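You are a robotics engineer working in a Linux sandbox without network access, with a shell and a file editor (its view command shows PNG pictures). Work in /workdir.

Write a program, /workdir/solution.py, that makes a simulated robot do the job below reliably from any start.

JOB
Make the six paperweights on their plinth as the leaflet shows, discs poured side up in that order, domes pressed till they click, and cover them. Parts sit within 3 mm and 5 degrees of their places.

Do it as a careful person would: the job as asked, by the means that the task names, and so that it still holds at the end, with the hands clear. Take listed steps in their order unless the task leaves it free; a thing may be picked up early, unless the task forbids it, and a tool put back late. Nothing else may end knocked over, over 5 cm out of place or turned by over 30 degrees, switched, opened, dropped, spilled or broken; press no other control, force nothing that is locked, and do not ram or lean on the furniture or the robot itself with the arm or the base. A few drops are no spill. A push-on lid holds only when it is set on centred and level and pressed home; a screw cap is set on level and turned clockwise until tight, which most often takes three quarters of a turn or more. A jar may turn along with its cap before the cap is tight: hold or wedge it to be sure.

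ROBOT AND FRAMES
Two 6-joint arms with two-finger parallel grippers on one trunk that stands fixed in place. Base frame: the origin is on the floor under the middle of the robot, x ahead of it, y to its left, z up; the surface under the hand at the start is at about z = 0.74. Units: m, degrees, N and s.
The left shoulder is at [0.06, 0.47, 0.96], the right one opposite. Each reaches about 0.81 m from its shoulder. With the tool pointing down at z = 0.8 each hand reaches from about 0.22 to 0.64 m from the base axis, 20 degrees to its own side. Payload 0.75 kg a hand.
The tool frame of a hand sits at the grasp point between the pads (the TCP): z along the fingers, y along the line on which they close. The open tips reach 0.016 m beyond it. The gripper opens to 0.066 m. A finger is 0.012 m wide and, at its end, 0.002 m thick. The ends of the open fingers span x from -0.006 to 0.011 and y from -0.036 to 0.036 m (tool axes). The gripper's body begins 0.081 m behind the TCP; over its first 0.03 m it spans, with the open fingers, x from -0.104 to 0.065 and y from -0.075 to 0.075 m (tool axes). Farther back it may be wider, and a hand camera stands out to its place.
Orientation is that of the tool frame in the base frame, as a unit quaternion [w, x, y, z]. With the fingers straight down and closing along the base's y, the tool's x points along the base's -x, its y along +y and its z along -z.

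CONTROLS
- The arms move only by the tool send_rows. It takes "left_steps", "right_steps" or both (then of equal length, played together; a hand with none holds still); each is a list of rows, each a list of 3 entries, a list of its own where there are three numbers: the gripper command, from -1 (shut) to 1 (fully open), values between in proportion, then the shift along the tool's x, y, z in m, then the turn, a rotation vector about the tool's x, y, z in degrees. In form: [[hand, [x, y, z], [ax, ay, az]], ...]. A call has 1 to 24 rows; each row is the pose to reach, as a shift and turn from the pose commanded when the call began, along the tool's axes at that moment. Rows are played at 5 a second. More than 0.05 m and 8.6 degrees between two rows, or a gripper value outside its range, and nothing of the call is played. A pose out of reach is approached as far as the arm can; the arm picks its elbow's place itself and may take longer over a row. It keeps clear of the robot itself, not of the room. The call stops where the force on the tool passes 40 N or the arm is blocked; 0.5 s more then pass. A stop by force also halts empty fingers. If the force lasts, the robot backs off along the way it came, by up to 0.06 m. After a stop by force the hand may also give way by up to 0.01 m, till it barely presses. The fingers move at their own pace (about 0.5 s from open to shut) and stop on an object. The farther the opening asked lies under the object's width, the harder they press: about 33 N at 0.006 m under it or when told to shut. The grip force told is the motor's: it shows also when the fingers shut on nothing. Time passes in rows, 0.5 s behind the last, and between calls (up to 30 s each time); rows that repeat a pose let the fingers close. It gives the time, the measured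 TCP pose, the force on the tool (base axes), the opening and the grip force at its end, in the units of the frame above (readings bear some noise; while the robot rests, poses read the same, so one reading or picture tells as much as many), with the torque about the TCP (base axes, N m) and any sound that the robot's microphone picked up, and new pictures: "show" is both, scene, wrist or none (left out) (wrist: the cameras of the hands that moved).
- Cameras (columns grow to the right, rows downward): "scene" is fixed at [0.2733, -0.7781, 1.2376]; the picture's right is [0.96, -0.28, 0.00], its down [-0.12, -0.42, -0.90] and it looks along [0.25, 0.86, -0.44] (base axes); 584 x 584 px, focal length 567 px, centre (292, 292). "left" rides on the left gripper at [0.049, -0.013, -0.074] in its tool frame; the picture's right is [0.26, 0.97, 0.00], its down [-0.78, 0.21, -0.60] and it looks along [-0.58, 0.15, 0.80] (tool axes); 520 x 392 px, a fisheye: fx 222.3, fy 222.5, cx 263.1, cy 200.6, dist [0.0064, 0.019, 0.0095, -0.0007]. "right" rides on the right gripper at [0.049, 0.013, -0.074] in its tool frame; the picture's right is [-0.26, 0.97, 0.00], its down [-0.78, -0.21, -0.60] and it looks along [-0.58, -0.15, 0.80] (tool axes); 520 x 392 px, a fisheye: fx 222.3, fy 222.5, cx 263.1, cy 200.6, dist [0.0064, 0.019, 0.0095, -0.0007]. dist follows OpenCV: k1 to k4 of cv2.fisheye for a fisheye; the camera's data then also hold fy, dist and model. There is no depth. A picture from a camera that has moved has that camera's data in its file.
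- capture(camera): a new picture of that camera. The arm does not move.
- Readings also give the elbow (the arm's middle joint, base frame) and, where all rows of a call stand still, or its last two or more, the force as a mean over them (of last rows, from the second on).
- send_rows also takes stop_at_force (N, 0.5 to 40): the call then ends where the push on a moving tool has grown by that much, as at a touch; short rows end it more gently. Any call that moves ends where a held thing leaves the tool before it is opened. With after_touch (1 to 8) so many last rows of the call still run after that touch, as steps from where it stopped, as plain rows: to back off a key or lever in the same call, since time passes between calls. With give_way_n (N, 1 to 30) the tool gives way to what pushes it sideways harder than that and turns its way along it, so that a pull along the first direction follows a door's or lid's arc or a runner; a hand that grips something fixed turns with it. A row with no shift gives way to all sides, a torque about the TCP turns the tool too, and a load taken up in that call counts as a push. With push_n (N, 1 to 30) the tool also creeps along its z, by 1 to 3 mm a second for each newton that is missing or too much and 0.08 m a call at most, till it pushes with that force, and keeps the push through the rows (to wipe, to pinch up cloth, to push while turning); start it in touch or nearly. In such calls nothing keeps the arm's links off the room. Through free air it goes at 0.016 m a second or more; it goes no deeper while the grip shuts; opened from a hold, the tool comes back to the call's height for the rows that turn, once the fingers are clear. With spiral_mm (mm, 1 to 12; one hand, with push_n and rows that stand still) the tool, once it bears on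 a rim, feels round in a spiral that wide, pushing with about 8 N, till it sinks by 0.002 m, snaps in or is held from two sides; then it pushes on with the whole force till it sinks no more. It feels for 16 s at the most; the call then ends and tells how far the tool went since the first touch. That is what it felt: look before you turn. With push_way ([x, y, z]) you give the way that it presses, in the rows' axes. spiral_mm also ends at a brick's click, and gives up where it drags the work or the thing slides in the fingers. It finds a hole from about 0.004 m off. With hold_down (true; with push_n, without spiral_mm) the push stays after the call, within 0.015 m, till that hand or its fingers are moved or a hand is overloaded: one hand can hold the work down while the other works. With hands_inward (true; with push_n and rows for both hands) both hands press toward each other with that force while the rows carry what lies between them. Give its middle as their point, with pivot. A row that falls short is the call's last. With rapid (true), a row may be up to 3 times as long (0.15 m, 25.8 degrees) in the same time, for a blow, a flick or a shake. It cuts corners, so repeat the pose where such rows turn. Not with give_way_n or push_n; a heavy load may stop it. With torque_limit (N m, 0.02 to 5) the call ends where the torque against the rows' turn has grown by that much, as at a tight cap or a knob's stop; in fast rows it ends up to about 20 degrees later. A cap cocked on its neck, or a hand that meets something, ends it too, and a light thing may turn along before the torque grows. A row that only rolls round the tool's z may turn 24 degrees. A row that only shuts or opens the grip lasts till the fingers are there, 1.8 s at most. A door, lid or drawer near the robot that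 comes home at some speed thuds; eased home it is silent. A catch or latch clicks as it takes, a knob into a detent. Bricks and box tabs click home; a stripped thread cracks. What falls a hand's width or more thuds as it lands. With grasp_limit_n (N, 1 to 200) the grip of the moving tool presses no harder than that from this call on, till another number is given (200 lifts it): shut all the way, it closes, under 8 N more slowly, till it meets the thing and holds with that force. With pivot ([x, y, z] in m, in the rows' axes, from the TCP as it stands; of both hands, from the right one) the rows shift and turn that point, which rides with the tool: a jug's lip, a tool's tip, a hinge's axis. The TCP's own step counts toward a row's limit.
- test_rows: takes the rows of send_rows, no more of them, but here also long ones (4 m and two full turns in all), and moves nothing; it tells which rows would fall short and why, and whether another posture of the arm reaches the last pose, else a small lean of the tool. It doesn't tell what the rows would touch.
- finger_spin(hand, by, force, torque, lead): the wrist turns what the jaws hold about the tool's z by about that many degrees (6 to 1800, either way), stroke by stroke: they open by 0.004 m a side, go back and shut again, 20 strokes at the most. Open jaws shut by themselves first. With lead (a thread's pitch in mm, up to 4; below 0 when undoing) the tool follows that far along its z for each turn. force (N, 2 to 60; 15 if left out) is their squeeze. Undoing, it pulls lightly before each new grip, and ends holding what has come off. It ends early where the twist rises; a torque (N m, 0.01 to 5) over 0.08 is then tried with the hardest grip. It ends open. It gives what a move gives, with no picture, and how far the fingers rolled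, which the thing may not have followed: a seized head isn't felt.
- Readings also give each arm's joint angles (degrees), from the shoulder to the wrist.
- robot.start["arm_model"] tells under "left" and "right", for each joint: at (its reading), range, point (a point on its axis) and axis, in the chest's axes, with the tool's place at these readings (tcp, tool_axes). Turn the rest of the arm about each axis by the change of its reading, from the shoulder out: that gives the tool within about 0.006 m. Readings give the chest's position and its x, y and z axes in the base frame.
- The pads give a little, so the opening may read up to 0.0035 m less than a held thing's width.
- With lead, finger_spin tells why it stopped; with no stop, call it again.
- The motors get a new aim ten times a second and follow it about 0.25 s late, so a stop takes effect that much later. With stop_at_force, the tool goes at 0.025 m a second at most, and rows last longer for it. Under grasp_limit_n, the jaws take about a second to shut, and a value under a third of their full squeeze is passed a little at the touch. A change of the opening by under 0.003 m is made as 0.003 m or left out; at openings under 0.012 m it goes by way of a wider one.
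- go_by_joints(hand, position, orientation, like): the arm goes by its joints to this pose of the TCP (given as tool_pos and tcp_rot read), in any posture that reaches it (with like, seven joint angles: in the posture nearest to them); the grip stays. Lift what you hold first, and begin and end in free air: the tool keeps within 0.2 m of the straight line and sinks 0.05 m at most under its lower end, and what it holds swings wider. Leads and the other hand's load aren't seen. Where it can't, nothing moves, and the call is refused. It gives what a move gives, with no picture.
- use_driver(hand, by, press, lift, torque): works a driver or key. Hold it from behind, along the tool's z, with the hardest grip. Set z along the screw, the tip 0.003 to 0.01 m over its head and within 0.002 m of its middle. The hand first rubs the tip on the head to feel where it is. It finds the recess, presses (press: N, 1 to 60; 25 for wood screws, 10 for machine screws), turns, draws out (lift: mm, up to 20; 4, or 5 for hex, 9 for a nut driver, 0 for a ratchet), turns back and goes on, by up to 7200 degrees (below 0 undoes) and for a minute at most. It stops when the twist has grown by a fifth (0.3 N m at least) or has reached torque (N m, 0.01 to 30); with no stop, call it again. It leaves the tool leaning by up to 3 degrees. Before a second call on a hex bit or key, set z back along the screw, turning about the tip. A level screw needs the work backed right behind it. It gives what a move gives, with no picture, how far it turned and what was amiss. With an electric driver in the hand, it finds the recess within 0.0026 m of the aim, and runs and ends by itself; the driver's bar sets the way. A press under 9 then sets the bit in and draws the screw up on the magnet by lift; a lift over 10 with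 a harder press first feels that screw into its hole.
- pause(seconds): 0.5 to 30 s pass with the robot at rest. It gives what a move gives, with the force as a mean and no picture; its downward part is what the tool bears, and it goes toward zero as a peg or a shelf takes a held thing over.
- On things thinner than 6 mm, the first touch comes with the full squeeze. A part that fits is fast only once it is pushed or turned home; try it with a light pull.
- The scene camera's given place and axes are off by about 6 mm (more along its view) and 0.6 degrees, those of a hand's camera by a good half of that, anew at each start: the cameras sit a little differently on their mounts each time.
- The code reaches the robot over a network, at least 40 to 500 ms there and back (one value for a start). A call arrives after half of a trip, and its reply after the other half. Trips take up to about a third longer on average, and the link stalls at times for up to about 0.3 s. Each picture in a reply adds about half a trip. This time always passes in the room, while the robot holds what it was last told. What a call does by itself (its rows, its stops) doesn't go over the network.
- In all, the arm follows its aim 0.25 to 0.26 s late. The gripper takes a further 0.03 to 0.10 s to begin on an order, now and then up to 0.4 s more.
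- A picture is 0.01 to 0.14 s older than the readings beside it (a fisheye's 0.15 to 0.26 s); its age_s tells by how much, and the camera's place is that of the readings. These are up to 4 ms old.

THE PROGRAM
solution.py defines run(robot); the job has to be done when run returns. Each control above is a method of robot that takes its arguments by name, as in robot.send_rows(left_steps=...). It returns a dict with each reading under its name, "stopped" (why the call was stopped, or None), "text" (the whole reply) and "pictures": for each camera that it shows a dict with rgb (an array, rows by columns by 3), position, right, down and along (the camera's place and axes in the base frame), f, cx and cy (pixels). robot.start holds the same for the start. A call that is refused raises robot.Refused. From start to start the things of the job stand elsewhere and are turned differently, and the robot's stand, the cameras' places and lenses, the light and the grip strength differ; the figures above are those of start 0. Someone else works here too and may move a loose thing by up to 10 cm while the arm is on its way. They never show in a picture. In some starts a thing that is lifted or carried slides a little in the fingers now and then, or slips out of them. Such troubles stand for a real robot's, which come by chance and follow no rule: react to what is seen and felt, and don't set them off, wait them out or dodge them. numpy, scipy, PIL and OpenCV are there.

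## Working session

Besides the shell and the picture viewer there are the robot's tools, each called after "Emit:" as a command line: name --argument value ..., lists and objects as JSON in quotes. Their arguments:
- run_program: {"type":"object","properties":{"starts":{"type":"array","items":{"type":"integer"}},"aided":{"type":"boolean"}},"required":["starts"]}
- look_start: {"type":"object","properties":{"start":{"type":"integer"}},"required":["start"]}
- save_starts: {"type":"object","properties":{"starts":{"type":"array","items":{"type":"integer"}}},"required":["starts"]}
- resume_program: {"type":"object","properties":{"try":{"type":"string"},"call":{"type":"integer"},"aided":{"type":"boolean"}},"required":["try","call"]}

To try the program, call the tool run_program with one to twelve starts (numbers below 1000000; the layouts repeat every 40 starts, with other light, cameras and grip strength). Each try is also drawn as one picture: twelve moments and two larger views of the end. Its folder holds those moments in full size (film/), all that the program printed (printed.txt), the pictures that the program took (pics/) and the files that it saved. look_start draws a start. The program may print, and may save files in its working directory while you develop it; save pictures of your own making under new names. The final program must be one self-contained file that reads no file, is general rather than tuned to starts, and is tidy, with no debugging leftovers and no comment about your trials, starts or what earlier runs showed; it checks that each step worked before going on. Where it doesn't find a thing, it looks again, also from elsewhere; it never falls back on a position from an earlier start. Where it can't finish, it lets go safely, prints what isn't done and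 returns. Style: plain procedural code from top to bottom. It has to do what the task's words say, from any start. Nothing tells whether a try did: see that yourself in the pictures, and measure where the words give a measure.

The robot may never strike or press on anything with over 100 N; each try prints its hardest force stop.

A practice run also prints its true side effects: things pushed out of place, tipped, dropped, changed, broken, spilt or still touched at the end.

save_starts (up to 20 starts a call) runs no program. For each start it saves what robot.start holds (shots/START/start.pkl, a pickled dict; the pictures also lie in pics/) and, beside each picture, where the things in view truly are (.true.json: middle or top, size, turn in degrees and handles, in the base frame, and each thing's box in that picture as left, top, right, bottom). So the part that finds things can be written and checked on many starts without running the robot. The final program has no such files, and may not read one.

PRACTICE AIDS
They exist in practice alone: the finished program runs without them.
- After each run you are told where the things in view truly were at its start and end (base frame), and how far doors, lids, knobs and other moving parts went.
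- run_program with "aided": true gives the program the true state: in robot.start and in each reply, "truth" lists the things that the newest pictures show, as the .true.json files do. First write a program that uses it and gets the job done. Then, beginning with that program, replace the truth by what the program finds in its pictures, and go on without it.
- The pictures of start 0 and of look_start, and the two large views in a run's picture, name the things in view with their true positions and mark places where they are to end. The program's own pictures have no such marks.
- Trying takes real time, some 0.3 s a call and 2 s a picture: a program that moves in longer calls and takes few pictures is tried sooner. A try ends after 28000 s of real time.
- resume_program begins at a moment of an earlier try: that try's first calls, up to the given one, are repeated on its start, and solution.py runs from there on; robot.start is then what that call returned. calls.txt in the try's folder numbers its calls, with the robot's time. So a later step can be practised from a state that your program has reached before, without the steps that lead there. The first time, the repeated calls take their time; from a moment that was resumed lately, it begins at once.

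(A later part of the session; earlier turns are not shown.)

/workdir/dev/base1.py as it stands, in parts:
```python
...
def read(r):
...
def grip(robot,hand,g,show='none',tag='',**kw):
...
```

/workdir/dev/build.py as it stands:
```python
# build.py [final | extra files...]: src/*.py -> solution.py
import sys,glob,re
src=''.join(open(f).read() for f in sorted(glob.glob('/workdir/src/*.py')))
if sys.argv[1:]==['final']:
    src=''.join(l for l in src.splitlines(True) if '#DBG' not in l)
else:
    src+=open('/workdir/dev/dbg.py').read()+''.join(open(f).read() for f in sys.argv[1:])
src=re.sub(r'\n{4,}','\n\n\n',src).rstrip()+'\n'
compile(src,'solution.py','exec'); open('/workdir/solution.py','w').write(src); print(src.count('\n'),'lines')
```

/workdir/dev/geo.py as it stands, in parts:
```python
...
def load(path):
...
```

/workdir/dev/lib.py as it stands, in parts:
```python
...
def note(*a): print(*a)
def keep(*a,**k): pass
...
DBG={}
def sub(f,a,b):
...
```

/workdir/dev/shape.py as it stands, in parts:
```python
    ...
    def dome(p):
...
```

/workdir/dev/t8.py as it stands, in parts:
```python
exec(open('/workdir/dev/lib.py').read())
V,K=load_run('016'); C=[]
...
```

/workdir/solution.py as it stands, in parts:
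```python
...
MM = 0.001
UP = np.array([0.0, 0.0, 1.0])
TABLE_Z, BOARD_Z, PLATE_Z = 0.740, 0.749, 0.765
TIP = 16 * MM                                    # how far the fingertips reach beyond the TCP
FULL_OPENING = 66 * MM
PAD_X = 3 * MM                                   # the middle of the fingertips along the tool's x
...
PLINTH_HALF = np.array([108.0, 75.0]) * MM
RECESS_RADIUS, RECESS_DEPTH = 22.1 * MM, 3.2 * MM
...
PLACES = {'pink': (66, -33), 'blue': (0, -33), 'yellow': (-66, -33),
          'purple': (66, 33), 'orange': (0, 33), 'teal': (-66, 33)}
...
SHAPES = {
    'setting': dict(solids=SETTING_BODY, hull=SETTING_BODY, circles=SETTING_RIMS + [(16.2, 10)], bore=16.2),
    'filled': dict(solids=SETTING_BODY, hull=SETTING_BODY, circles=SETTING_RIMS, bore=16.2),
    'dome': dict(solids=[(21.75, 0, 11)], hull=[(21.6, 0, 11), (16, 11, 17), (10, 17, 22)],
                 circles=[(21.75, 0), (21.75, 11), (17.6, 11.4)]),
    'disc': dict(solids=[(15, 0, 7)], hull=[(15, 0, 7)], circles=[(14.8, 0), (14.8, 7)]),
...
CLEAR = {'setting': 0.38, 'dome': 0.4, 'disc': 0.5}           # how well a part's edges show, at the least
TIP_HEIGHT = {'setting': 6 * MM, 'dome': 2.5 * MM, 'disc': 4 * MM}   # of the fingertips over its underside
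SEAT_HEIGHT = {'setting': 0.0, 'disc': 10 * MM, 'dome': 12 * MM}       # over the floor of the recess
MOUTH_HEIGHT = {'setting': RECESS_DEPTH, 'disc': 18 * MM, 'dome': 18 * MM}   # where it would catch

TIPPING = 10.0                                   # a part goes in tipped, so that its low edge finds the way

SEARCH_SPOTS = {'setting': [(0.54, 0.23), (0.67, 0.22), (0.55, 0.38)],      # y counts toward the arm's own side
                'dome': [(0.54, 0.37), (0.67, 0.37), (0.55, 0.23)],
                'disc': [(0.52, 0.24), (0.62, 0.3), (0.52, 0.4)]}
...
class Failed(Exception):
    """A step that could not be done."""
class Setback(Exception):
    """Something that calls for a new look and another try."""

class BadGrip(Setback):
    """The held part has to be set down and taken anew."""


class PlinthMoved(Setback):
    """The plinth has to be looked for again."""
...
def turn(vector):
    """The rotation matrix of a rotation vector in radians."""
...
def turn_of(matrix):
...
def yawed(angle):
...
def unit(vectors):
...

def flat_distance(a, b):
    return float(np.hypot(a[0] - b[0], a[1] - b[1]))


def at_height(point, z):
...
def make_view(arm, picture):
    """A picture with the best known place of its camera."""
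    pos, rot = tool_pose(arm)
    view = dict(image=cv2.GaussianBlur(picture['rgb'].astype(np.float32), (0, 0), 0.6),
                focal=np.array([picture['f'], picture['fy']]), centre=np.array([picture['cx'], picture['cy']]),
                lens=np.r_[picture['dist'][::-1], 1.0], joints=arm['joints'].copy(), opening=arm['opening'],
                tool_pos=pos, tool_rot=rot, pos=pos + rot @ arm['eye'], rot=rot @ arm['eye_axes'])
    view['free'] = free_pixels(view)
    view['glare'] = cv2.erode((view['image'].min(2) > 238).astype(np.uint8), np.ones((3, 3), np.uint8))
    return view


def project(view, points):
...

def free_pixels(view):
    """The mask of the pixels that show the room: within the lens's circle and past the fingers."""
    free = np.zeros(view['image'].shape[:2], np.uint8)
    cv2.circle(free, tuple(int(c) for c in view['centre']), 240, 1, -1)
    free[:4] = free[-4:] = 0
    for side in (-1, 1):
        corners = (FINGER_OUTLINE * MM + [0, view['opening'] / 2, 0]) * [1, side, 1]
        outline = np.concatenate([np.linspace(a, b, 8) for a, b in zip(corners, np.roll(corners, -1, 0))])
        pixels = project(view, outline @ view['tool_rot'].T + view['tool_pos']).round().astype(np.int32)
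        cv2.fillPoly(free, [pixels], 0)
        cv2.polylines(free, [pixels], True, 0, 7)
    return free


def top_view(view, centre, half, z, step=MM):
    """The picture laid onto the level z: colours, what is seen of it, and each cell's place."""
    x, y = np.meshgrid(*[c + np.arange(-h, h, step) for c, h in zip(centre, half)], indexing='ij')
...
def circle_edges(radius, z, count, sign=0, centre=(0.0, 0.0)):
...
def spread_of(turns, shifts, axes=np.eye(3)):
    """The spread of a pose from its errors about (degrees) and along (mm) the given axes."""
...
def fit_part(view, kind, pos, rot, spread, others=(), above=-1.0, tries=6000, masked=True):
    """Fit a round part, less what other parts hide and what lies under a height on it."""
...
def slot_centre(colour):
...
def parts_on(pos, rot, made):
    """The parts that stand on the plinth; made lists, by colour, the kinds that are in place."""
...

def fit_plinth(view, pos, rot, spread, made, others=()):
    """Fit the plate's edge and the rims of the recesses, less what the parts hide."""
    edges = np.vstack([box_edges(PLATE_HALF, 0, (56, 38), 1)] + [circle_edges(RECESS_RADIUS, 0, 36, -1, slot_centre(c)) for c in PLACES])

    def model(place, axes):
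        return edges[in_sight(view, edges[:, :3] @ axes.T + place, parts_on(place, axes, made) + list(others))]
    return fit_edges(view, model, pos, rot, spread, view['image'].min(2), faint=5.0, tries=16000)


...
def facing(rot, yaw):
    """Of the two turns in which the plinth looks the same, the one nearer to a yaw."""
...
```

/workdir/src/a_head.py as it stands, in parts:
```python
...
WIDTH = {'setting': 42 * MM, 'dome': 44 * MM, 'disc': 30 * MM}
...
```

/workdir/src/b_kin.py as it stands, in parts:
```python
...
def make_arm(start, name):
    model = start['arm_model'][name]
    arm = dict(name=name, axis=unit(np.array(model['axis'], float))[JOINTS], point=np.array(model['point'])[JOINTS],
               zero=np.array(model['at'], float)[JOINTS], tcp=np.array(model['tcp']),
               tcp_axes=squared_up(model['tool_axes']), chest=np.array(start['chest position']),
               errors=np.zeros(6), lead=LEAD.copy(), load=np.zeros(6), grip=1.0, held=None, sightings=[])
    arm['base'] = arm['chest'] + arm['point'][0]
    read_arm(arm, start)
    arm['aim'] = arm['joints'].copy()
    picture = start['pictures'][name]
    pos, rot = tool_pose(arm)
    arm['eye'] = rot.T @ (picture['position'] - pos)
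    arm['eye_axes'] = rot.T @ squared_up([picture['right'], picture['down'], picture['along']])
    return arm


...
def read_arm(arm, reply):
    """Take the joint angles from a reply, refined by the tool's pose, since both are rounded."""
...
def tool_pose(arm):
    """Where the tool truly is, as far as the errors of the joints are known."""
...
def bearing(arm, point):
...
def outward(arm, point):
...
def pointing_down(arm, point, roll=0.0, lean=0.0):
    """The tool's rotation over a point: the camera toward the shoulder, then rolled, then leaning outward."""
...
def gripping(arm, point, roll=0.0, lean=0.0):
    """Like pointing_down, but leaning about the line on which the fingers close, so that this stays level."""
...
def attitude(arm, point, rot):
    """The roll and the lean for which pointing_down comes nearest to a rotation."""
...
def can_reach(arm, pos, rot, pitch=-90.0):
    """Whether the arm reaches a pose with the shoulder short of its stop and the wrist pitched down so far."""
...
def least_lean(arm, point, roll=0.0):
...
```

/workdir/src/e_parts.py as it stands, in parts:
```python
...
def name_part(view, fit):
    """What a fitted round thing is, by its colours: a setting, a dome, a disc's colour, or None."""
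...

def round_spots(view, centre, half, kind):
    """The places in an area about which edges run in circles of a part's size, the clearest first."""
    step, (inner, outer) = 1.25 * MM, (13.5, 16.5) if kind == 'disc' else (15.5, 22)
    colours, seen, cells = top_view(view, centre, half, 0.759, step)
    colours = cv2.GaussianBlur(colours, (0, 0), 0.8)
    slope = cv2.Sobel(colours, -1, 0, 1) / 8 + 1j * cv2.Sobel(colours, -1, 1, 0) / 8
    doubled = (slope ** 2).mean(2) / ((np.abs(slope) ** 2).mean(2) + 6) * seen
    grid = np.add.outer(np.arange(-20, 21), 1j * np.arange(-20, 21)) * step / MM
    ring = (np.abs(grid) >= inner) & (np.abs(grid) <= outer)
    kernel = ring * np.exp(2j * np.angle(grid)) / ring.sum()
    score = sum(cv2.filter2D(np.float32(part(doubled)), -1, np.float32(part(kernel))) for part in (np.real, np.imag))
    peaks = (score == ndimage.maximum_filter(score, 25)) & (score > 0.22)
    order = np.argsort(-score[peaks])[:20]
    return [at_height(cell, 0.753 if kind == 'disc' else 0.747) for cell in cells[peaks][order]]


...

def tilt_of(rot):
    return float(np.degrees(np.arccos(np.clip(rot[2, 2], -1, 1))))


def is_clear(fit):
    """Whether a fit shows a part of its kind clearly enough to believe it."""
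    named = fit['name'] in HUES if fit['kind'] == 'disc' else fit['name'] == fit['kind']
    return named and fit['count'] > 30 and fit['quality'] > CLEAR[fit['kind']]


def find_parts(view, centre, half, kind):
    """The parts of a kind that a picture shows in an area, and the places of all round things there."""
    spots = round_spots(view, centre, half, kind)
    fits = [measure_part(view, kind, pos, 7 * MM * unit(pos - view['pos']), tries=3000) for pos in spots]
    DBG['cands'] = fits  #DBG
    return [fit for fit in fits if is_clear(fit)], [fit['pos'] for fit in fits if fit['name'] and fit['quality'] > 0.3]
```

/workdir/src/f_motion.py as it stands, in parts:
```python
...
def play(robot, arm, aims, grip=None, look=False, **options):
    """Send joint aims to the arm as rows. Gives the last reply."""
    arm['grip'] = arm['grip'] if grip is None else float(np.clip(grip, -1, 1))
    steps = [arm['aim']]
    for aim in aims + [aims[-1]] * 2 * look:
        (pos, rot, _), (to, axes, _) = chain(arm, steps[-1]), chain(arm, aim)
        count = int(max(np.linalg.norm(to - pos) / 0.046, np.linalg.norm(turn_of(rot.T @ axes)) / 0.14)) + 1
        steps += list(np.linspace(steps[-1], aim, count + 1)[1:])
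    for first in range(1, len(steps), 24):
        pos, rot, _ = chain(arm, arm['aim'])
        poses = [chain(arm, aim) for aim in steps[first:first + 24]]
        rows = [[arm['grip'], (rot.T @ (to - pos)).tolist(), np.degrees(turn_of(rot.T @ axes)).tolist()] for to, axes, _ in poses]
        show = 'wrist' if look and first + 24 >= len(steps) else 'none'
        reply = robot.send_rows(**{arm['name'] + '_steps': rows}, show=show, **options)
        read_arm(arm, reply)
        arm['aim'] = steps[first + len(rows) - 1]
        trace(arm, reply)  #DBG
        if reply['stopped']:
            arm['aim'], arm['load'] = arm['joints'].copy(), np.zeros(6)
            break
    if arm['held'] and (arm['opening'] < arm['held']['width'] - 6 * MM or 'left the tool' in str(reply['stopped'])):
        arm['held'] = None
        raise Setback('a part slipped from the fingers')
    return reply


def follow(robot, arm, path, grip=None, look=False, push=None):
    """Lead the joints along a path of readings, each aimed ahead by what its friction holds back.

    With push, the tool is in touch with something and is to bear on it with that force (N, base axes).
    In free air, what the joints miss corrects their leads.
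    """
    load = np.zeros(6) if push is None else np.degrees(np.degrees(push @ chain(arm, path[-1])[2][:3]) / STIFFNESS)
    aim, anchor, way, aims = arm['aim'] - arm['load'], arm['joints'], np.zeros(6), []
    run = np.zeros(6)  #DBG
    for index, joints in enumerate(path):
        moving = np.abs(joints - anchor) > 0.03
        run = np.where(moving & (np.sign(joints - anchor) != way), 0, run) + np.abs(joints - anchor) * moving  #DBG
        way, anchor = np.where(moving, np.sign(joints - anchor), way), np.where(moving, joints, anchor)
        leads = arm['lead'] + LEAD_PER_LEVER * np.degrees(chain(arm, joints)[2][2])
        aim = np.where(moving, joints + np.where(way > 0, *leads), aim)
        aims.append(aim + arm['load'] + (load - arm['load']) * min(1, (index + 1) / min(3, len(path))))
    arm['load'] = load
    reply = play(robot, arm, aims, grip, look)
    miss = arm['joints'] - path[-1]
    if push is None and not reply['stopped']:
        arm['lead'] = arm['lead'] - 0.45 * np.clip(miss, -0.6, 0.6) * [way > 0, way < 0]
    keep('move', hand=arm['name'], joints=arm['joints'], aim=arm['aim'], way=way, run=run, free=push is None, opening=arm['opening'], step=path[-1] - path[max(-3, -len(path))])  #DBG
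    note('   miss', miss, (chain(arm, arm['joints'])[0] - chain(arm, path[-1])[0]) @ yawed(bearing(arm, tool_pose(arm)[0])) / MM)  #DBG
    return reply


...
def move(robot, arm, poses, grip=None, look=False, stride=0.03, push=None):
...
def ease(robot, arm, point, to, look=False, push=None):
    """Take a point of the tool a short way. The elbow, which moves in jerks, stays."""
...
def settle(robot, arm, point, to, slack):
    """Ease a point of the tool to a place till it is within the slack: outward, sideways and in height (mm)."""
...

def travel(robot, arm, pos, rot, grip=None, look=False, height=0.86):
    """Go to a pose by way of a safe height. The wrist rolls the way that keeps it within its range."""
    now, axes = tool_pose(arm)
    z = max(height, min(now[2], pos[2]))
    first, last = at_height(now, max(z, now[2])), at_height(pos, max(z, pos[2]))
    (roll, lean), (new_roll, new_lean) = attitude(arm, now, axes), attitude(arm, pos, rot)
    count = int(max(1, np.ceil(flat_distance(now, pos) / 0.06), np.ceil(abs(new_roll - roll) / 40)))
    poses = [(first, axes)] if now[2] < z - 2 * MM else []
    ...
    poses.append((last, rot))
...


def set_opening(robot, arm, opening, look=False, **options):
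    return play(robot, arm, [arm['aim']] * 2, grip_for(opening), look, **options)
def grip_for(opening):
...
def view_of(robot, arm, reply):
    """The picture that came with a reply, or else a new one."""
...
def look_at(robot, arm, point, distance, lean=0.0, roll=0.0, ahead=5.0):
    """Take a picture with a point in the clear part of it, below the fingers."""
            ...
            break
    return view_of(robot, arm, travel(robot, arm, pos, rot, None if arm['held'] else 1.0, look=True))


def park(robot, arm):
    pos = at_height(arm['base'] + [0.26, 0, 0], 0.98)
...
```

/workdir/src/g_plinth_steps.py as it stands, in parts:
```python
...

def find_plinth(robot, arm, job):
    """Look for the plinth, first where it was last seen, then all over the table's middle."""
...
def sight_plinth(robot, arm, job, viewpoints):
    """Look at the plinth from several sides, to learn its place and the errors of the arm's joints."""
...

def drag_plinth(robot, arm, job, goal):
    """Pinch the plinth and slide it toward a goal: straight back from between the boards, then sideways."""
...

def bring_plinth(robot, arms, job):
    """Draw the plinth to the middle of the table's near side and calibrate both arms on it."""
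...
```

```bash
cd /workdir; cat > src/h_parts_steps.py <<'E'


# ---------------------------------------------------------------- steps 2 to 4: taking a part

def find_part(robot, arm, job, kind, name):
    """Look for a loose part, first where it was last seen. Gives it, and the places of the things around it."""
    side, lost = np.sign(arm['base'][1]), job.pop('last seen', None)
    spots = [(x, side * y) for x, y in SEARCH_SPOTS[kind] + [(0.4, 0.3), (0.42, 0.1), (0.6, 0.08), (0.3, 0.1), (0.3, 0.35)]]
    placed = [part['pos'] for part in parts_on(*arm['plinth'], job['made']) if part['kind'] == kind]
    for spot in [lost] * (lost is not None) + spots:
        view = look_at(robot, arm, at_height(spot, BOARD_Z), 0.26, lean=8.0, ahead=0.0)
        parts, around = find_parts(view, spot, kind, arm['plinth'])
        note('survey', name, [(p['name'], p['pos'] / MM, p['quality']) for p in parts])  #DBG
        for part in parts:
            part['misses'] = sum(flat_distance(part['pos'], pos) < 0.015 for pos in 2 * placed + job['mistaken'])
            nearness = 0 if kind == 'disc' else flat_distance(part['pos'], lost if spot is lost else arm['base'])
            part['cost'] = 3 * nearness - part['quality']
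        parts = [part for part in parts if part['name'] == name and part['misses'] < 2]
        if parts:
            part = min(parts, key=lambda part: (part['misses'], part['cost']))
            return dict(part, rot=np.eye(3)), [pos for pos in around if flat_distance(pos, part['pos']) > 0.025]
    raise Failed(f'no loose {name} {"disc " * (kind == "disc")}was found')


def choose_grasp(arm, part, around, wanted_lean):
    """The tool's pose for taking a part: square to its sides, clear of its neighbours and near a wanted lean."""
    tilt, options = levelling(part['rot'][:, 2]).T, []
    for roll in range(-90, 91, 15):
        for lean in range(-20, 47, 2):
            rot = tilt @ gripping(arm, part['pos'], roll, lean)
            height = TIP_HEIGHT[part['kind']] + (3.5 * np.cos(np.radians(lean)) + 4.5 * abs(np.sin(np.radians(lean)))) * MM
            pos = part['pos'] + tilt[:, 2] * height - rot @ [PAD_X, 0, TIP - 3.5 * MM]
            tips = [pos + rot @ [PAD_X, side * (WIDTH[part['kind']] / 2 + 10 * MM), TIP] for side in (-1, 1)]
            if can_reach(arm, pos + MM * outward(arm, pos), rot, 18.0):
                crowding = sum(max(0, 0.033 - flat_distance(tip, other)) for tip in tips for other in around) / MM
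                banking = abs(tips[0][2] - tips[1][2]) / MM
                options.append((abs(lean - wanted_lean) + 0.06 * abs(roll) + 3 * crowding + 1.5 * banking, pos, rot))
    if not options:
        raise Failed(f'a {part["kind"]} is out of reach')
    return min(options, key=lambda option: option[0])[1:]


def take(robot, arm, job, part, around, wanted_lean):
    """Measure a part from close by, grip it by its sides and lift it."""
    kind, name = part['kind'], part['name']
    for _ in range(4):
        job['last seen'] = part['pos']
        pos, rot = choose_grasp(arm, part, around, wanted_lean)
        above = within_reach(arm, pos + 0.03 * part['rot'][:, 2], rot)
        view = view_of(robot, arm, travel(robot, arm, above, rot, 1.0, look=True))
        fit = measure_part(view, kind, part['pos'], part['rot'], part['doubt'], tries=12000)
        note('hover', fit['name'], fit['quality'], fit['count'], (fit['pos'] - part['pos']) / MM, fit['pos'] / MM, 'tilt', tilt_of(fit['rot']), attitude(arm, pos, rot))  #DBG
        keep('hover', fit=fit)  #DBG
        if not is_clear(fit) or fit['name'] != name:
            job['mistaken'].append(part['pos'])
            raise Setback(f'the {kind} is not where it was seen')
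        fit['rot'] = fit['rot'] if tilt_of(fit['rot']) > 5 else np.eye(3)
        shift = fit['pos'] - part['pos']
        settled = flat_distance(shift, UP) < 6 * MM and abs(shift[2]) < 12 * MM and tilt_of(part['rot'].T @ fit['rot']) < 5
        pos, part = pos + shift, dict(fit, doubt=fit['doubt'] / 2)
        if settled:
            break
    move(robot, arm, [(pos + 9 * MM * part['rot'][:, 2], rot)], grip_for(WIDTH[kind] + 14 * MM), stride=0.012)
    settle(robot, arm, np.zeros(3), pos, (2.0, 2.5, 1.0 if kind == 'disc' else 1.5))
    set_opening(robot, arm, 0.0)
    now, axes = tool_pose(arm)
    note('shut', axes.T @ (now - pos) / MM, arm['opening'] / MM, 'plan', axes.T @ (part['pos'] - now) / MM)  #DBG
    if not -4.5 * MM < arm['opening'] - WIDTH[kind] < 2 * MM:
        raise Setback(f'the {kind} was not gripped')
    arm['held'] = dict(kind=kind, pos=axes.T @ (part['pos'] - now) * [1, 0, 1], rot=axes.T @ part['rot'], width=arm['opening'])
    arm['clicked'] = False


def held_pose(arm):
    pos, rot = tool_pose(arm)
    return pos + rot @ arm['held']['pos'], rot @ arm['held']['rot']


def let_go(robot, arm):
    """Open the fingers, no farther than needed, and draw them clear."""
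    opening, arm['held'] = min(arm['opening'] + 10 * MM, FULL_OPENING), None
    set_opening(robot, arm, opening)
    pos, rot = tool_pose(arm)
    move(robot, arm, [(within_reach(arm, pos + 0.02 * UP, rot), rot)], stride=0.01)


def put_aside(robot, arm, job):
    """Set the held part down on the bare table near the arm, from where it can be taken with a better grip."""
    held, spot = arm['held'], np.array([0.335, np.sign(arm['base'][1]) * 0.215, TABLE_Z])
    lean = min((lean for lean in range(-10, 30) if can_reach(arm, spot + 0.02 * UP, gripping(arm, spot, 0, lean), 17.0)),
               key=lambda lean: tilt_of(gripping(arm, spot, 0, lean) @ held['rot']))
    rot = gripping(arm, spot, 0, lean)
    rim = WIDTH[held['kind']] / 2 * np.sin(np.radians(tilt_of(rot @ held['rot'])))
    pos = spot + rim * UP - rot @ held['pos']
    travel(robot, arm, pos + 0.012 * UP, rot)
    ease(robot, arm, np.zeros(3), pos - MM * UP, push=0 * UP)
    job['last seen'] = spot
    let_go(robot, arm)


# ---------------------------------------------------------------- steps 2 to 4: placing it

def seat_of(arm, job, kind, colour):
    """Where the middle of a part's underside belongs."""
    pos, rot = arm['plinth']
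    return pos + rot @ job['feet'].get(colour, slot_centre(colour)) + (SEAT_HEIGHT[kind] - RECESS_DEPTH) * UP


def refit_plinth(view, arm, made):
    """Correct the plinth's pose, as this arm knows it, by a picture from close by."""
    fit = fit_plinth(view, *arm['plinth'], spread_of([0.5, 0.5, 0.8], [2.5, 2.5, 1.5]), made)
    note('   plinth', fit['quality'], fit['count'], (fit['pos'] - arm['plinth'][0]) / MM, 'tilt', tilt_of(fit['rot']))  #DBG
    DBG['plinth'] = fit  #DBG
    if fit['quality'] < 0.42 or fit['count'] < 30:
        raise PlinthMoved('the plinth is not where it was seen')
    arm['plinth'] = (fit['pos'], fit['rot'])


def sight_seat(robot, arm, job, colour, reply):
    """Measure in one picture how the part sits in the fingers and where the plinth is. Gives the part's seat."""
    view, kind = view_of(robot, arm, reply), arm['held']['kind']
    pos, rot = view['tool_pos'], view['tool_rot']
    fit = fit_part(view, kind, *held_pose(arm), spread_of([1, 5, 0], [2, 0.7, 2], rot), masked=False)
    if fit['quality'] < CLEAR[kind] + 0.05:
        fit = fit_part(view, kind, *held_pose(arm), spread_of([2, 15, 0], [4, 1, 4], rot), tries=24000, masked=False)
    note('   held', fit['quality'], fit['count'], rot.T @ (fit['pos'] - pos) / MM, 'tilt', np.degrees(turn_of(levelling(fit['rot'][:, 2]))) @ rot)  #DBG
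    arm['held'].update(pos=rot.T @ (fit['pos'] - pos), rot=rot.T @ fit['rot'])
    refit_plinth(view, arm, job['made'])
    note('gap', kind, colour, (fit['pos'] - seat_of(arm, job, kind, colour)) @ yawed(bearing(arm, fit['pos'])) / MM)  #DBG
    keep('gap', fits=[fit, DBG['plinth']])  #DBG
    return seat_of(arm, job, kind, colour)


def carrying_pose(arm, point, tipping):
    """The tool's pose that holds the middle of the part's underside at a point, its near edge tipped down."""
    rot = gripping(arm, point)
    rot = turn(np.radians(tipping) * np.cross(outward(arm, point), UP)) @ levelling(rot @ arm['held']['rot'][:, 2]) @ rot
    return point - rot @ arm['held']['pos'], rot


def choose_tipping(arm, seat):
    """Whether the held part's near or far edge goes first: the one that leaves the hand leaning just a little."""
    options = []
    for tipping in (TIPPING, -TIPPING):
        pos, rot = carrying_pose(arm, seat + 0.02 * UP, tipping)
        if can_reach(arm, pos, rot, 17.0) and can_reach(arm, pos - 0.02 * UP, rot, 17.0) and tilt_of(-rot) < 23:
            options.append((abs(attitude(arm, pos, rot)[1] - 7), tipping))
    if not options:
        raise BadGrip(f'the {arm["held"]["kind"]} needs another grip')
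    return min(options)[1]


def insert(robot, arm, job, colour):
    """Land the tipped part a little off its seat, and slide it till its low edge meets the seat's wall."""
    kind = arm['held']['kind']
    mouth = MOUTH_HEIGHT[kind] - SEAT_HEIGHT[kind]
    seat = seat_of(arm, job, kind, colour)
    for _ in range(3):
        tipping = choose_tipping(arm, seat)
        way = outward(arm, seat) * np.sign(tipping) * (1 if kind == 'dome' else -1)
        reply = travel(robot, arm, *carrying_pose(arm, seat - 3 * MM * way + (mouth + 22 * MM) * UP, tipping), look=True)
        seat = sight_seat(robot, arm, job, colour, reply)
        if choose_tipping(arm, seat) != tipping:
            continue
        start = seat - 3 * MM * way + (mouth + 8 * MM) * UP
        move(robot, arm, [carrying_pose(arm, start, tipping)], stride=0.006)
        settle(robot, arm, arm['held']['pos'], start, (2.0, 1.2, 3.0))
        note('start', tipping, attitude(arm, *tool_pose(arm)), (held_pose(arm)[0] - seat) @ yawed(bearing(arm, seat)) / MM)  #DBG
        ease(robot, arm, arm['held']['pos'], at_height(start, seat[2] + mouth - 3 * MM), push=0 * UP)
        for stroke in (3, 5.5, 8):
            to = seat + stroke * MM * way + (mouth - (3 + stroke / 3 + (kind == 'dome')) * MM) * UP
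            seat = sight_seat(robot, arm, job, colour, ease(robot, arm, arm['held']['pos'], to, look=True, push=0 * UP))
            pos, rot = held_pose(arm)
            depth = seat[2] + mouth - pos[2] + (kind != 'dome') * WIDTH[kind] / 2 * np.sin(np.radians(tilt_of(rot)))
            note('stroke', stroke, 'along', (pos - seat) @ way / MM, 'off', flat_distance(pos, seat) / MM, 'depth', depth / MM, 'tilt', tilt_of(rot))  #DBG
            if depth > 2.3 * MM and flat_distance(pos, seat) < 3.3 * MM and (pos - seat) @ way > 0:
                return
            if (pos - seat) @ way > 2.5 * MM:
                break
    raise BadGrip(f'the {kind} does not go in')


def look_at_seat(robot, arm, job, kind, colour):
    """Fit the part at a seat from a little aside. Gives the fit, and whether it sits level and at its depth."""
    seat = seat_of(arm, job, kind, colour)
    pos = seat + 0.062 * UP + 0.012 * outward(arm, seat)
    view = view_of(robot, arm, travel(robot, arm, pos, pointing_down(arm, seat, 0, max(14, least_lean(arm, pos))), 1.0, look=True))
    made = dict(job['made'], **{colour: job['made'].get(colour, []) + [kind]})
    refit_plinth(view, arm, made)
    seat, rot = seat_of(arm, job, kind, colour), arm['plinth'][1]
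    others = [part for part in parts_on(*arm['plinth'], made) if part['colour'] != colour]
    above = {'setting': RECESS_DEPTH, 'disc': 6.5 * MM, 'dome': -MM}[kind]
    level = fit_part(view, kind, seat, rot, spread_of([0, 0, 0], [1.2, 1.2, 0.5]), others, above)
    free = fit_part(view, kind, seat + 3 * MM * UP, rot, spread_of([7, 7, 0], [3, 3, 3]), others, above, tries=24000)
    fit = free if free['quality'] > level['quality'] + 0.04 else level
    fit.update(name=name_part(view, fit), doubt=2 * MM * unit(seat - view['pos']))
    seated = (is_clear(fit) and flat_distance(fit['pos'], seat) < 3.3 * MM and fit['pos'][2] - seat[2] < SEATED[kind] * MM
              and tilt_of(rot.T @ fit['rot']) < (8 if kind == 'disc' else 4.5))
    note('placed', seated, kind, colour, fit['name'], *[(f['quality'], f['count'], rot.T @ (f['pos'] - seat) / MM, tilt_of(rot.T @ f['rot'])) for f in (level, free)])  #DBG
    keep('placed', fits=[fit, DBG['plinth']])  #DBG
    if seated and kind != 'dome':
        foot = arm['plinth'][0] + rot @ slot_centre(colour) - RECESS_DEPTH * UP
        setting = fit_part(view, 'filled' if kind == 'disc' else kind, foot, rot, spread_of([0, 0, 0], [1, 1, 0]), others, RECESS_DEPTH)
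        job['feet'][colour] = at_height(rot.T @ (setting['pos'] - arm['plinth'][0]), 0)
    return fit, seated


def press_dome(robot, arm, dome):
    """Press on a dome's top with the shut fingertips, harder by steps, till it clicks."""
    top = dome['pos'] + 23.5 * MM * dome['rot'][:, 2]
    tips, rot = np.array([3.8 * MM, 0, TIP]), pointing_down(arm, top, 0, least_lean(arm, top + TIP * UP) + 3)
    move(robot, arm, [(top + 10 * MM * UP - rot @ tips, rot)], -1.0, stride=0.008)
    settle(robot, arm, tips, top + 5 * MM * UP, (1.5, 1.5, 3.0))
    reply = ease(robot, arm, tips, top - 3 * MM * UP, push=0 * UP)
    for force in (6, 11, 16, 20, 24, 27):
        if arm['clicked'] or reply['stopped']:
            break
        reply = follow(robot, arm, [arm['joints']] * 4, push=-force * UP)
        note('press', force, (tool_pose(arm)[0] + tool_pose(arm)[1] @ tips - top) @ yawed(bearing(arm, top)) / MM, reply[arm['name'] + '_contact_force'])  #DBG
    follow(robot, arm, [arm['joints']] * 3, push=0 * UP)


def add_part(robot, arm, job, kind, colour):
    """Fetch a part and put it in its place; after a setback, go on from how things then stand."""
    name = colour if kind == 'disc' else kind
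    job['mistaken'], trouble, at_seat, stray = [], None, False, None
    for _ in range(10):
        note('=====', kind, colour)  #DBG
        keep('state', job=job, kind=kind, colour=colour, call=DBG['call'])  #DBG
        try:
            if isinstance(trouble, PlinthMoved):
                follow_plinth(robot, arm, job)
            if isinstance(trouble, BadGrip):
                put_aside(robot, arm, job)
            seat, trouble = seat_of(arm, job, kind, colour), None
            if not at_seat:
                if not arm['held']:
                    placed = [part['pos'] for part in parts_on(*arm['plinth'], job['made']) if part['colour'] != colour]
                    part, around = (stray, placed) if stray else find_part(robot, arm, job, kind, name)
                    stray = None
                    take(robot, arm, job, part, around, max(0, least_lean(arm, seat + 0.015 * UP) - 6))
                insert(robot, arm, job, colour)
                at_seat = True
                let_go(robot, arm)
            for _ in range(2):
                fit, seated = look_at_seat(robot, arm, job, kind, colour)
                if seated and kind == 'dome' and not arm['clicked']:
                    press_dome(robot, arm, fit)
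                if seated and fit['name'] == name and (kind != 'dome' or arm['clicked']):
                    job['made'].setdefault(colour, []).append(kind)
                    job.pop('last seen', None)
                    return
            job['last seen'], at_seat, stray = seat, False, fit if is_clear(fit) and fit['name'] == name else None
        except Slipped as slip:
            note('SLIP', tool_pose(arm)[0] / MM)  #DBG
            trouble, job['last seen'] = slip, tool_pose(arm)[0]
            at_seat = flat_distance(job['last seen'], seat_of(arm, job, kind, colour)) < 0.02
        except Setback as setback:
            note('SETBACK', setback)  #DBG
            trouble = setback
    raise Failed(f'the {kind} of the {colour} paperweight could not be placed')


def follow_plinth(robot, arm, job):
    """Find the plinth anew, and draw it back if it has left the place that both hands reach."""
    find_plinth(robot, arm, job)
    arm['plinth'] = job['plinth']
    if flat_distance(job['plinth'][0], plinth_goal(*job['plinth'])) > 0.04:
        if arm['held']:
            put_aside(robot, arm, job)
        bring_plinth(robot, job)
E
cat > /tmp/e.py <<'E'
exec(open('/workdir/dev/lib.py').read())
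sub('a_head','''class BadGrip(Setback):''','''class Slipped(Setback):
    """What was held has left the fingers."""


class BadGrip(Setback):''')
sub('a_head','''def flat_distance(''','''def tilt_of(rot):
    return float(np.degrees(np.arccos(np.clip(rot[2, 2], -1, 1))))


def levelling(axis):
    """The least rotation that sets an axis upright."""
    return turn(unit(np.cross(axis, UP)) * np.arccos(np.clip(axis[2], -1, 1)))


def flat_distance(''')
sub('a_head',"TIPPING = ","SEATED = {'setting': 1.5, 'disc': 2.2, 'dome': 2.6}           # how high (mm) over its seat it may look\nTIPPING = ")
sub('a_head',"TABLE_Z, BOARD_Z, PLATE_Z = 0.740, 0.749, 0.765","TABLE_Z, BOARD_Z, PLATE_Z = 0.740, 0.749, 0.765\nTRAVEL_Z = 0.835                                 # at this height the hand carries a part clear over the others")
sub('e_parts','''def tilt_of(rot):
    return float(np.degrees(np.arccos(np.clip(rot[2, 2], -1, 1))))


''','')
sub('b_kin',"held=None,","held=None, clicked=False,")
s=open('/workdir/src/b_kin.py').read()
s+='''

def within_reach(arm, pos, rot):
    """A position, drawn in toward the shoulder by as little as brings it within reach."""
    places = [pos - back * MM * outward(arm, pos) for back in range(0, 200, 2)]
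    return next((place for place in places if can_reach(arm, place, rot)), pos)
'''
open('/workdir/src/b_kin.py','w').write(s)
# held part in the mask
sub('c_vision',"view['free'] = free_pixels(view)","view['free'] = free_pixels(view, arm['held'])")
sub('c_vision','''def free_pixels(view):
    """The mask of the pixels that show the room: within the lens's circle and past the fingers."""''','''def free_pixels(view, held):
    """The mask of the pixels that show the room: within the lens's circle, past the fingers and what they hold."""''')
sub('c_vision','''        cv2.polylines(free, [pixels], True, 0, 7)
''','''        cv2.polylines(free, [pixels], True, 0, 7)
    if held:
        rings = [circle_edges((r + 2) * MM, z * MM, 24)[:, :3] for r, *heights in SHAPES[held['kind']]['hull'] for z in heights]
        pixels = project(view, (np.vstack(rings) @ held['rot'].T + held['pos']) @ view['tool_rot'].T + view['tool_pos'])
        cv2.fillConvexPoly(free, cv2.convexHull(pixels.round().astype(np.int32)), 0)
''')
sub('d_plinth',"def fit_plinth(view, pos, rot, spread, made, others=()):","def fit_plinth(view, pos, rot, spread, made):")
sub('d_plinth',"parts_on(place, axes, made) + list(others))]","parts_on(place, axes, made))]")
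s=open('/workdir/src/e_parts.py').read()
a=s.index('def round_spots'); b=s.index('def is_clear')
s=s[:a]+'''def round_spots(view, centre, radii, z):
    """The places on a level about which edges run in circles between two radii (mm), the clearest first."""
    step = 1.25 * MM
    colours, seen, cells = top_view(view, centre, (0.2, 0.2), z, step)
    colours = cv2.GaussianBlur(colours, (0, 0), 0.8)
    slope = cv2.Sobel(colours, -1, 0, 1) / 8 + 1j * cv2.Sobel(colours, -1, 1, 0) / 8
    doubled = (slope ** 2).mean(2) / ((np.abs(slope) ** 2).mean(2) + 6) * seen
    grid = np.add.outer(np.arange(-20, 21), 1j * np.arange(-20, 21)) * step / MM
    ring = (np.abs(grid) >= radii[0]) & (np.abs(grid) <= radii[1])
    kernel = ring * np.exp(2j * np.angle(grid)) / ring.sum()
    score = sum(cv2.filter2D(np.float32(part(doubled)), -1, np.float32(part(kernel))) for part in (np.real, np.imag))
    peaks = (score == ndimage.maximum_filter(score, 25)) & (score > 0.22)
    return cells[peaks][np.argsort(-score[peaks])[:20]]


def measure_part(view, kind, pos, rot, doubt, tries=6000):
    """Fit and name a part, level if that explains the picture, or else tilted. Its place is least sure along doubt."""
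    place = np.vstack([spread_of([0, 0, 0], [2.5, 2.5, 1.5]), np.r_[0, 0, 0, doubt]])
    level, tilted = [fit_part(view, kind, pos, axes, np.vstack([spread_of([tilt, tilt, 0], [0, 0, 0]), place]), tries=count)
                     for axes, tilt, count in ((np.eye(3), 1, tries), (rot, 12, 2 * tries))]
    fit = tilted if tilted['quality'] > level['quality'] + 0.05 else level
    return dict(fit, name=name_part(view, fit), doubt=unit(fit['pos'] - view['pos']) * np.linalg.norm(doubt))


'''+s[b:]
a=s.index('def find_parts')
s=s[:a]+'''def find_parts(view, centre, kind, plinth):
    """The parts of a kind that a picture shows about a place, and the places of all round things there."""
    radii, rim = ((13.5, 16.5), 6 * MM) if kind == 'disc' else ((15.5, 22), 12 * MM)
    fits = []
    for spot in round_spots(view, centre, radii, 0.759):
        sight = unit(spot - view['pos'])
        raised = spot + sight * (PLATE_Z + 0.003 + rim - spot[2]) / sight[2]
        on_plinth = (np.abs((raised - plinth[0]) @ plinth[1])[:2] < PLINTH_HALF).all()
        fits.append(measure_part(view, kind, (raised if on_plinth else spot) - rim * UP, np.eye(3), 7 * MM * sight, tries=3000))
    DBG['cands'] = fits  #DBG
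    return [fit for fit in fits if is_clear(fit)], [fit['pos'] for fit in fits if fit['name'] and fit['quality'] > 0.3]
'''
open('/workdir/src/e_parts.py','w').write(s)
sub('f_motion','''        if reply['stopped']:
            arm['aim']''','''        arm['clicked'] |= 'snap' in reply['text'] or 'click' in reply['text']
        if reply['stopped']:
            arm['aim']''')
sub('f_motion',"raise Setback('a part slipped from the fingers')","raise Slipped('a part slipped from the fingers')")
sub('f_motion','''    if push is None and not reply['stopped']:
        arm['lead']''','''    if push is None:
        if reply['stopped']:
            raise Setback('the arm was stopped on its way')
        arm['lead']''')
s=open('/workdir/src/f_motion.py').read()
a=s.index('def travel'); b=s.index('def set_opening')
s=s[:a]+'''def travel(robot, arm, pos, rot, grip=None, look=False, height=TRAVEL_Z):
    """Go to a pose, by way of a safe height unless it is close by. The wrist rolls the way that keeps it in its range."""
    now, axes = tool_pose(arm)
    z = max(height * (flat_distance(now, pos) > 0.02), min(now[2], pos[2]))
    first, last = within_reach(arm, at_height(now, max(z, now[2])), axes), within_reach(arm, at_height(pos, max(z, pos[2])), rot)
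    (roll, lean), (new_roll, new_lean) = attitude(arm, now, axes), attitude(arm, pos, rot)
    count = int(max(1, np.ceil(flat_distance(now, pos) / 0.06), np.ceil(abs(new_roll - roll) / 40)))
    poses = [(first, axes)] if now[2] < z - 2 * MM else []
    for share in np.arange(1, count) / count:
        point = first + share * (last - first)
        between = roll + share * (new_roll - roll)
        slant = max(lean + share * (new_lean - lean), least_lean(arm, point, between))
        poses.append((point, pointing_down(arm, point, between, slant)))
    return move(robot, arm, poses + [(last, rot)] * bool(pos[2] < z - MM) + [(pos, rot)], grip, look)


'''+s[b:]
open('/workdir/src/f_motion.py','w').write(s)
sub('f_motion',"1.0, look=True))\n\n\ndef park","1.0, look=True, height=0.86))\n\n\ndef park")
sub('g_plinth',"1.0, look=True))\n    fit = fit_plinth(view, pos, rot, spread_of([1, 1, 1]","1.0, look=True, height=0.86))\n    fit = fit_plinth(view, pos, rot, spread_of([1, 1, 1]")
s=open('/workdir/src/g_plinth_steps.py').read()
a=s.index('def bring_plinth')
s=s[:a]+'''def plinth_goal(pos, rot):
    """Where both hands reach all of the plinth, which still stands wholly on the table."""
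    return np.array([max(0.295, 0.197 + np.abs(rot[0, :2]) @ PLINTH_HALF), np.clip(pos[1], -0.008, 0.012)])


def bring_plinth(robot, job):
    """Draw the plinth to the middle of the table's near side and calibrate both arms on it."""
    arm, other = job['arms']['left'], job['arms']['right']
    park(robot, other)
    find_plinth(robot, arm, job)
    if job['plinth'][0][1] < -0.015:
        arm, other = other, arm
        park(robot, other)
        find_plinth(robot, arm, job)
    sight_plinth(robot, arm, job, [(0.21, 0, 40), (0.21, 0, -40)])
    for attempt in range(8):
        pos, rot = job['plinth']
        if flat_distance(pos, plinth_goal(pos, rot)) < 0.012 + 0.002 * attempt:
            break
        drag_plinth(robot, arm, job, plinth_goal(pos, rot))
        find_plinth(robot, arm, job)
    else:
        raise Failed('the plinth could not be drawn within reach')
    job['plinth'] = (pos, rot if job['made'] else facing(rot, -90.0))
    job['stand'] += 1
    for hand in (arm, other):
        if hand is other:
            find_plinth(robot, hand, job)
        sight_plinth(robot, hand, job, [(0.19, 0, 55), (0.15, 0, 0), (0.19, 0, -55)])
        hand['plinth'] = job['plinth']
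        park(robot, hand)
'''
open('/workdir/src/g_plinth_steps.py','w').write(s)
E
python3 /tmp/e.py; cat > dev/res.py <<'E'
def resume(robot,name,call):
    with open('/workdir/runs/%s/views.pkl'%name,'rb') as f:
        while True:
            e=pickle.load(f)
            if e.get('tag')=='state' and e['call']==call: break
    DBG['call']=call; job=e['job']
    if 'arms' not in job: job['arms']=e['arms']
    for a in job['arms'].values(): read_arm(a,robot.start); a.setdefault('clicked',False)
    if 'feet' not in job: job['feet']={c:at_height(m['setting'],0) for c,m in job['made'].items()}; job['made']={c:list(m) for c,m in job['made'].items()}
    return job
E
cat > dev/exp14.py <<'E'
def run(robot):
    arms={n:make_arm(robot.start,n) for n in ('left','right')}
    for n,a in arms.items(): a['first_view']=make_view(a,robot.start['pictures'][n])
    job=dict(arms=arms,stand=0,made={},feet={})
    try:
        bring_plinth(robot,job)
        for kind,hand in (('setting','left'),('disc','right'),('dome','left')):
            for colour in PLACES:
                add_part(robot,arms[hand],job,kind,colour)
            park(robot,arms[hand])
    except (Failed,Setback) as e: print('FAILED',e)
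    keep('state', job=job, kind='end', colour='', call=DBG['call'])
E
python3 dev/build.py dev/exp14.py; python3 -m pyflakes solution.py 2>&1 | head
```

```text
1203 lines
python3.13: No module named pyflakes
```

Emit:
run_program --starts '[2,7]'

```text
start 2: the program ran to its end; ended at 61 s after 28 calls; force stops 0; side effects: none; picture: runs/017_start2/film.png
truly, at the start (base frame, m): slate plinth middle [0.533, 0.018, 0.752], turned -162.0 degrees; metal setting middle [0.553, 0.274, 0.758], turned -90.0 degrees; teal poured disc middle [0.54, -0.307, 0.759], turned -90.0 degrees; metal setting middle [0.553, 0.202, 0.758], turned -90.0 degrees; orange poured disc middle [0.598, -0.307, 0.759], turned -90.0 degrees; metal setting middle [0.625, 0.274, 0.758], turned -90.0 degrees; purple poured disc middle [0.54, -0.183, 0.759], turned -90.0 degrees; metal setting middle [0.634, 0.192, 0.758], turned 149.0 degrees; yellow poured disc middle [0.598, -0.245, 0.759], turned -90.0 degrees; metal setting middle [0.697, 0.274, 0.758], turned -90.0 degrees; blue poured disc middle [0.598, -0.183, 0.759], turned -90.0 degrees; metal setting middle [0.725, 0.194, 0.758], turned 44.0 degrees; pink poured disc middle [0.54, -0.245, 0.759], turned -90.0 degrees; clear cover middle [0.723, -0.245, 0.784], turned -90.0 degrees; glass dome middle [0.521, 0.418, 0.76], turned -135.0 degrees; glass dome middle [0.508, 0.343, 0.758], turned 126.0 degrees
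truly, at the end (base frame, m): slate plinth middle [0.311, -0.007, 0.752], turned -155.0 degrees; metal setting middle [0.553, 0.274, 0.758], turned -90.0 degrees; teal poured disc middle [0.54, -0.307, 0.759], turned -90.0 degrees; metal setting middle [0.553, 0.202, 0.758], turned -90.0 degrees; orange poured disc middle [0.598, -0.307, 0.759], turned -90.0 degrees; metal setting middle [0.625, 0.274, 0.758], turned -90.0 degrees; purple poured disc middle [0.54, -0.183, 0.759], turned -90.0 degrees; metal setting middle [0.634, 0.192, 0.758], turned 149.0 degrees; yellow poured disc middle [0.598, -0.245, 0.759], turned -90.0 degrees; metal setting middle [0.697, 0.274, 0.758], turned -90.0 degrees; blue poured disc middle [0.598, -0.183, 0.759], turned -90.0 degrees; metal setting middle [0.725, 0.194, 0.758], turned 44.0 degrees; pink poured disc middle [0.54, -0.245, 0.759], turned -90.0 degrees; clear cover middle [0.723, -0.245, 0.784], turned -90.0 degrees; glass dome middle [0.521, 0.418, 0.76], turned -135.0 degrees; glass dome middle [0.508, 0.343, 0.758], turned 126.0 degrees
FAILED the plinth is out of reach

start 7: the program ran to its end; ended at 203 s after 87 calls; force stops 0; side effects: none; picture: runs/017_start7/film.png
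truly, at the start (base frame, m): slate plinth middle [0.526, 0.005, 0.752], turned 10.0 degrees; metal setting middle [0.432, 0.278, 0.758], turned 128.0 degrees; teal poured disc middle [0.434, -0.318, 0.759], turned -93.0 degrees; metal setting middle [0.429, 0.192, 0.758], turned 74.0 degrees; orange poured disc middle [0.492, -0.32, 0.759], turned -93.0 degrees; metal setting middle [0.525, 0.274, 0.758], turned -90.0 degrees; purple poured disc middle [0.44, -0.194, 0.759], turned -93.0 degrees; metal setting middle [0.549, 0.195, 0.758], turned 122.0 degrees; yellow poured disc middle [0.495, -0.259, 0.759], turned -93.0 degrees; metal setting middle [0.597, 0.274, 0.758], turned -90.0 degrees; blue poured disc middle [0.498, -0.197, 0.759], turned -93.0 degrees; metal setting middle [0.642, 0.211, 0.756], turned -32.0 degrees; pink poured disc middle [0.437, -0.256, 0.759], turned -93.0 degrees; clear cover middle [0.62, -0.264, 0.784], turned -93.0 degrees; glass dome middle [0.434, 0.41, 0.76], turned 81.0 degrees; glass dome middle [0.453, 0.346, 0.76], turned -90.0 degrees
truly, at the end (base frame, m): slate plinth middle [0.319, 0.005, 0.752], turned 15.0 degrees; metal setting middle [0.432, 0.278, 0.758], turned 128.0 degrees; teal poured disc middle [0.434, -0.318, 0.759], turned -93.0 degrees; metal setting middle [0.429, 0.192, 0.758], turned 74.0 degrees; orange poured disc middle [0.492, -0.32, 0.759], turned -93.0 degrees; metal setting middle [0.309, 0.037, 0.77], turned -115.0 degrees; purple poured disc middle [0.44, -0.194, 0.759], turned -93.0 degrees; metal setting middle [0.374, 0.055, 0.77], turned 98.0 degrees; metal setting middle [0.246, 0.02, 0.77], turned -140.0 degrees; metal setting middle [0.642, 0.211, 0.756], turned -32.0 degrees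; pink poured disc middle [0.437, -0.256, 0.759], turned -93.0 degrees; clear cover middle [0.62, -0.264, 0.784], turned -93.0 degrees; glass dome middle [0.434, 0.41, 0.76], turned 81.0 degrees; glass dome middle [0.453, 0.346, 0.76], turned -90.0 degrees; glass dome middle [0.525, 0.418, 0.76], turned -90.0 degrees; glass dome middle [0.533, 0.353, 0.76], turned -87.0 degrees
FAILED a setting is out of reach
```

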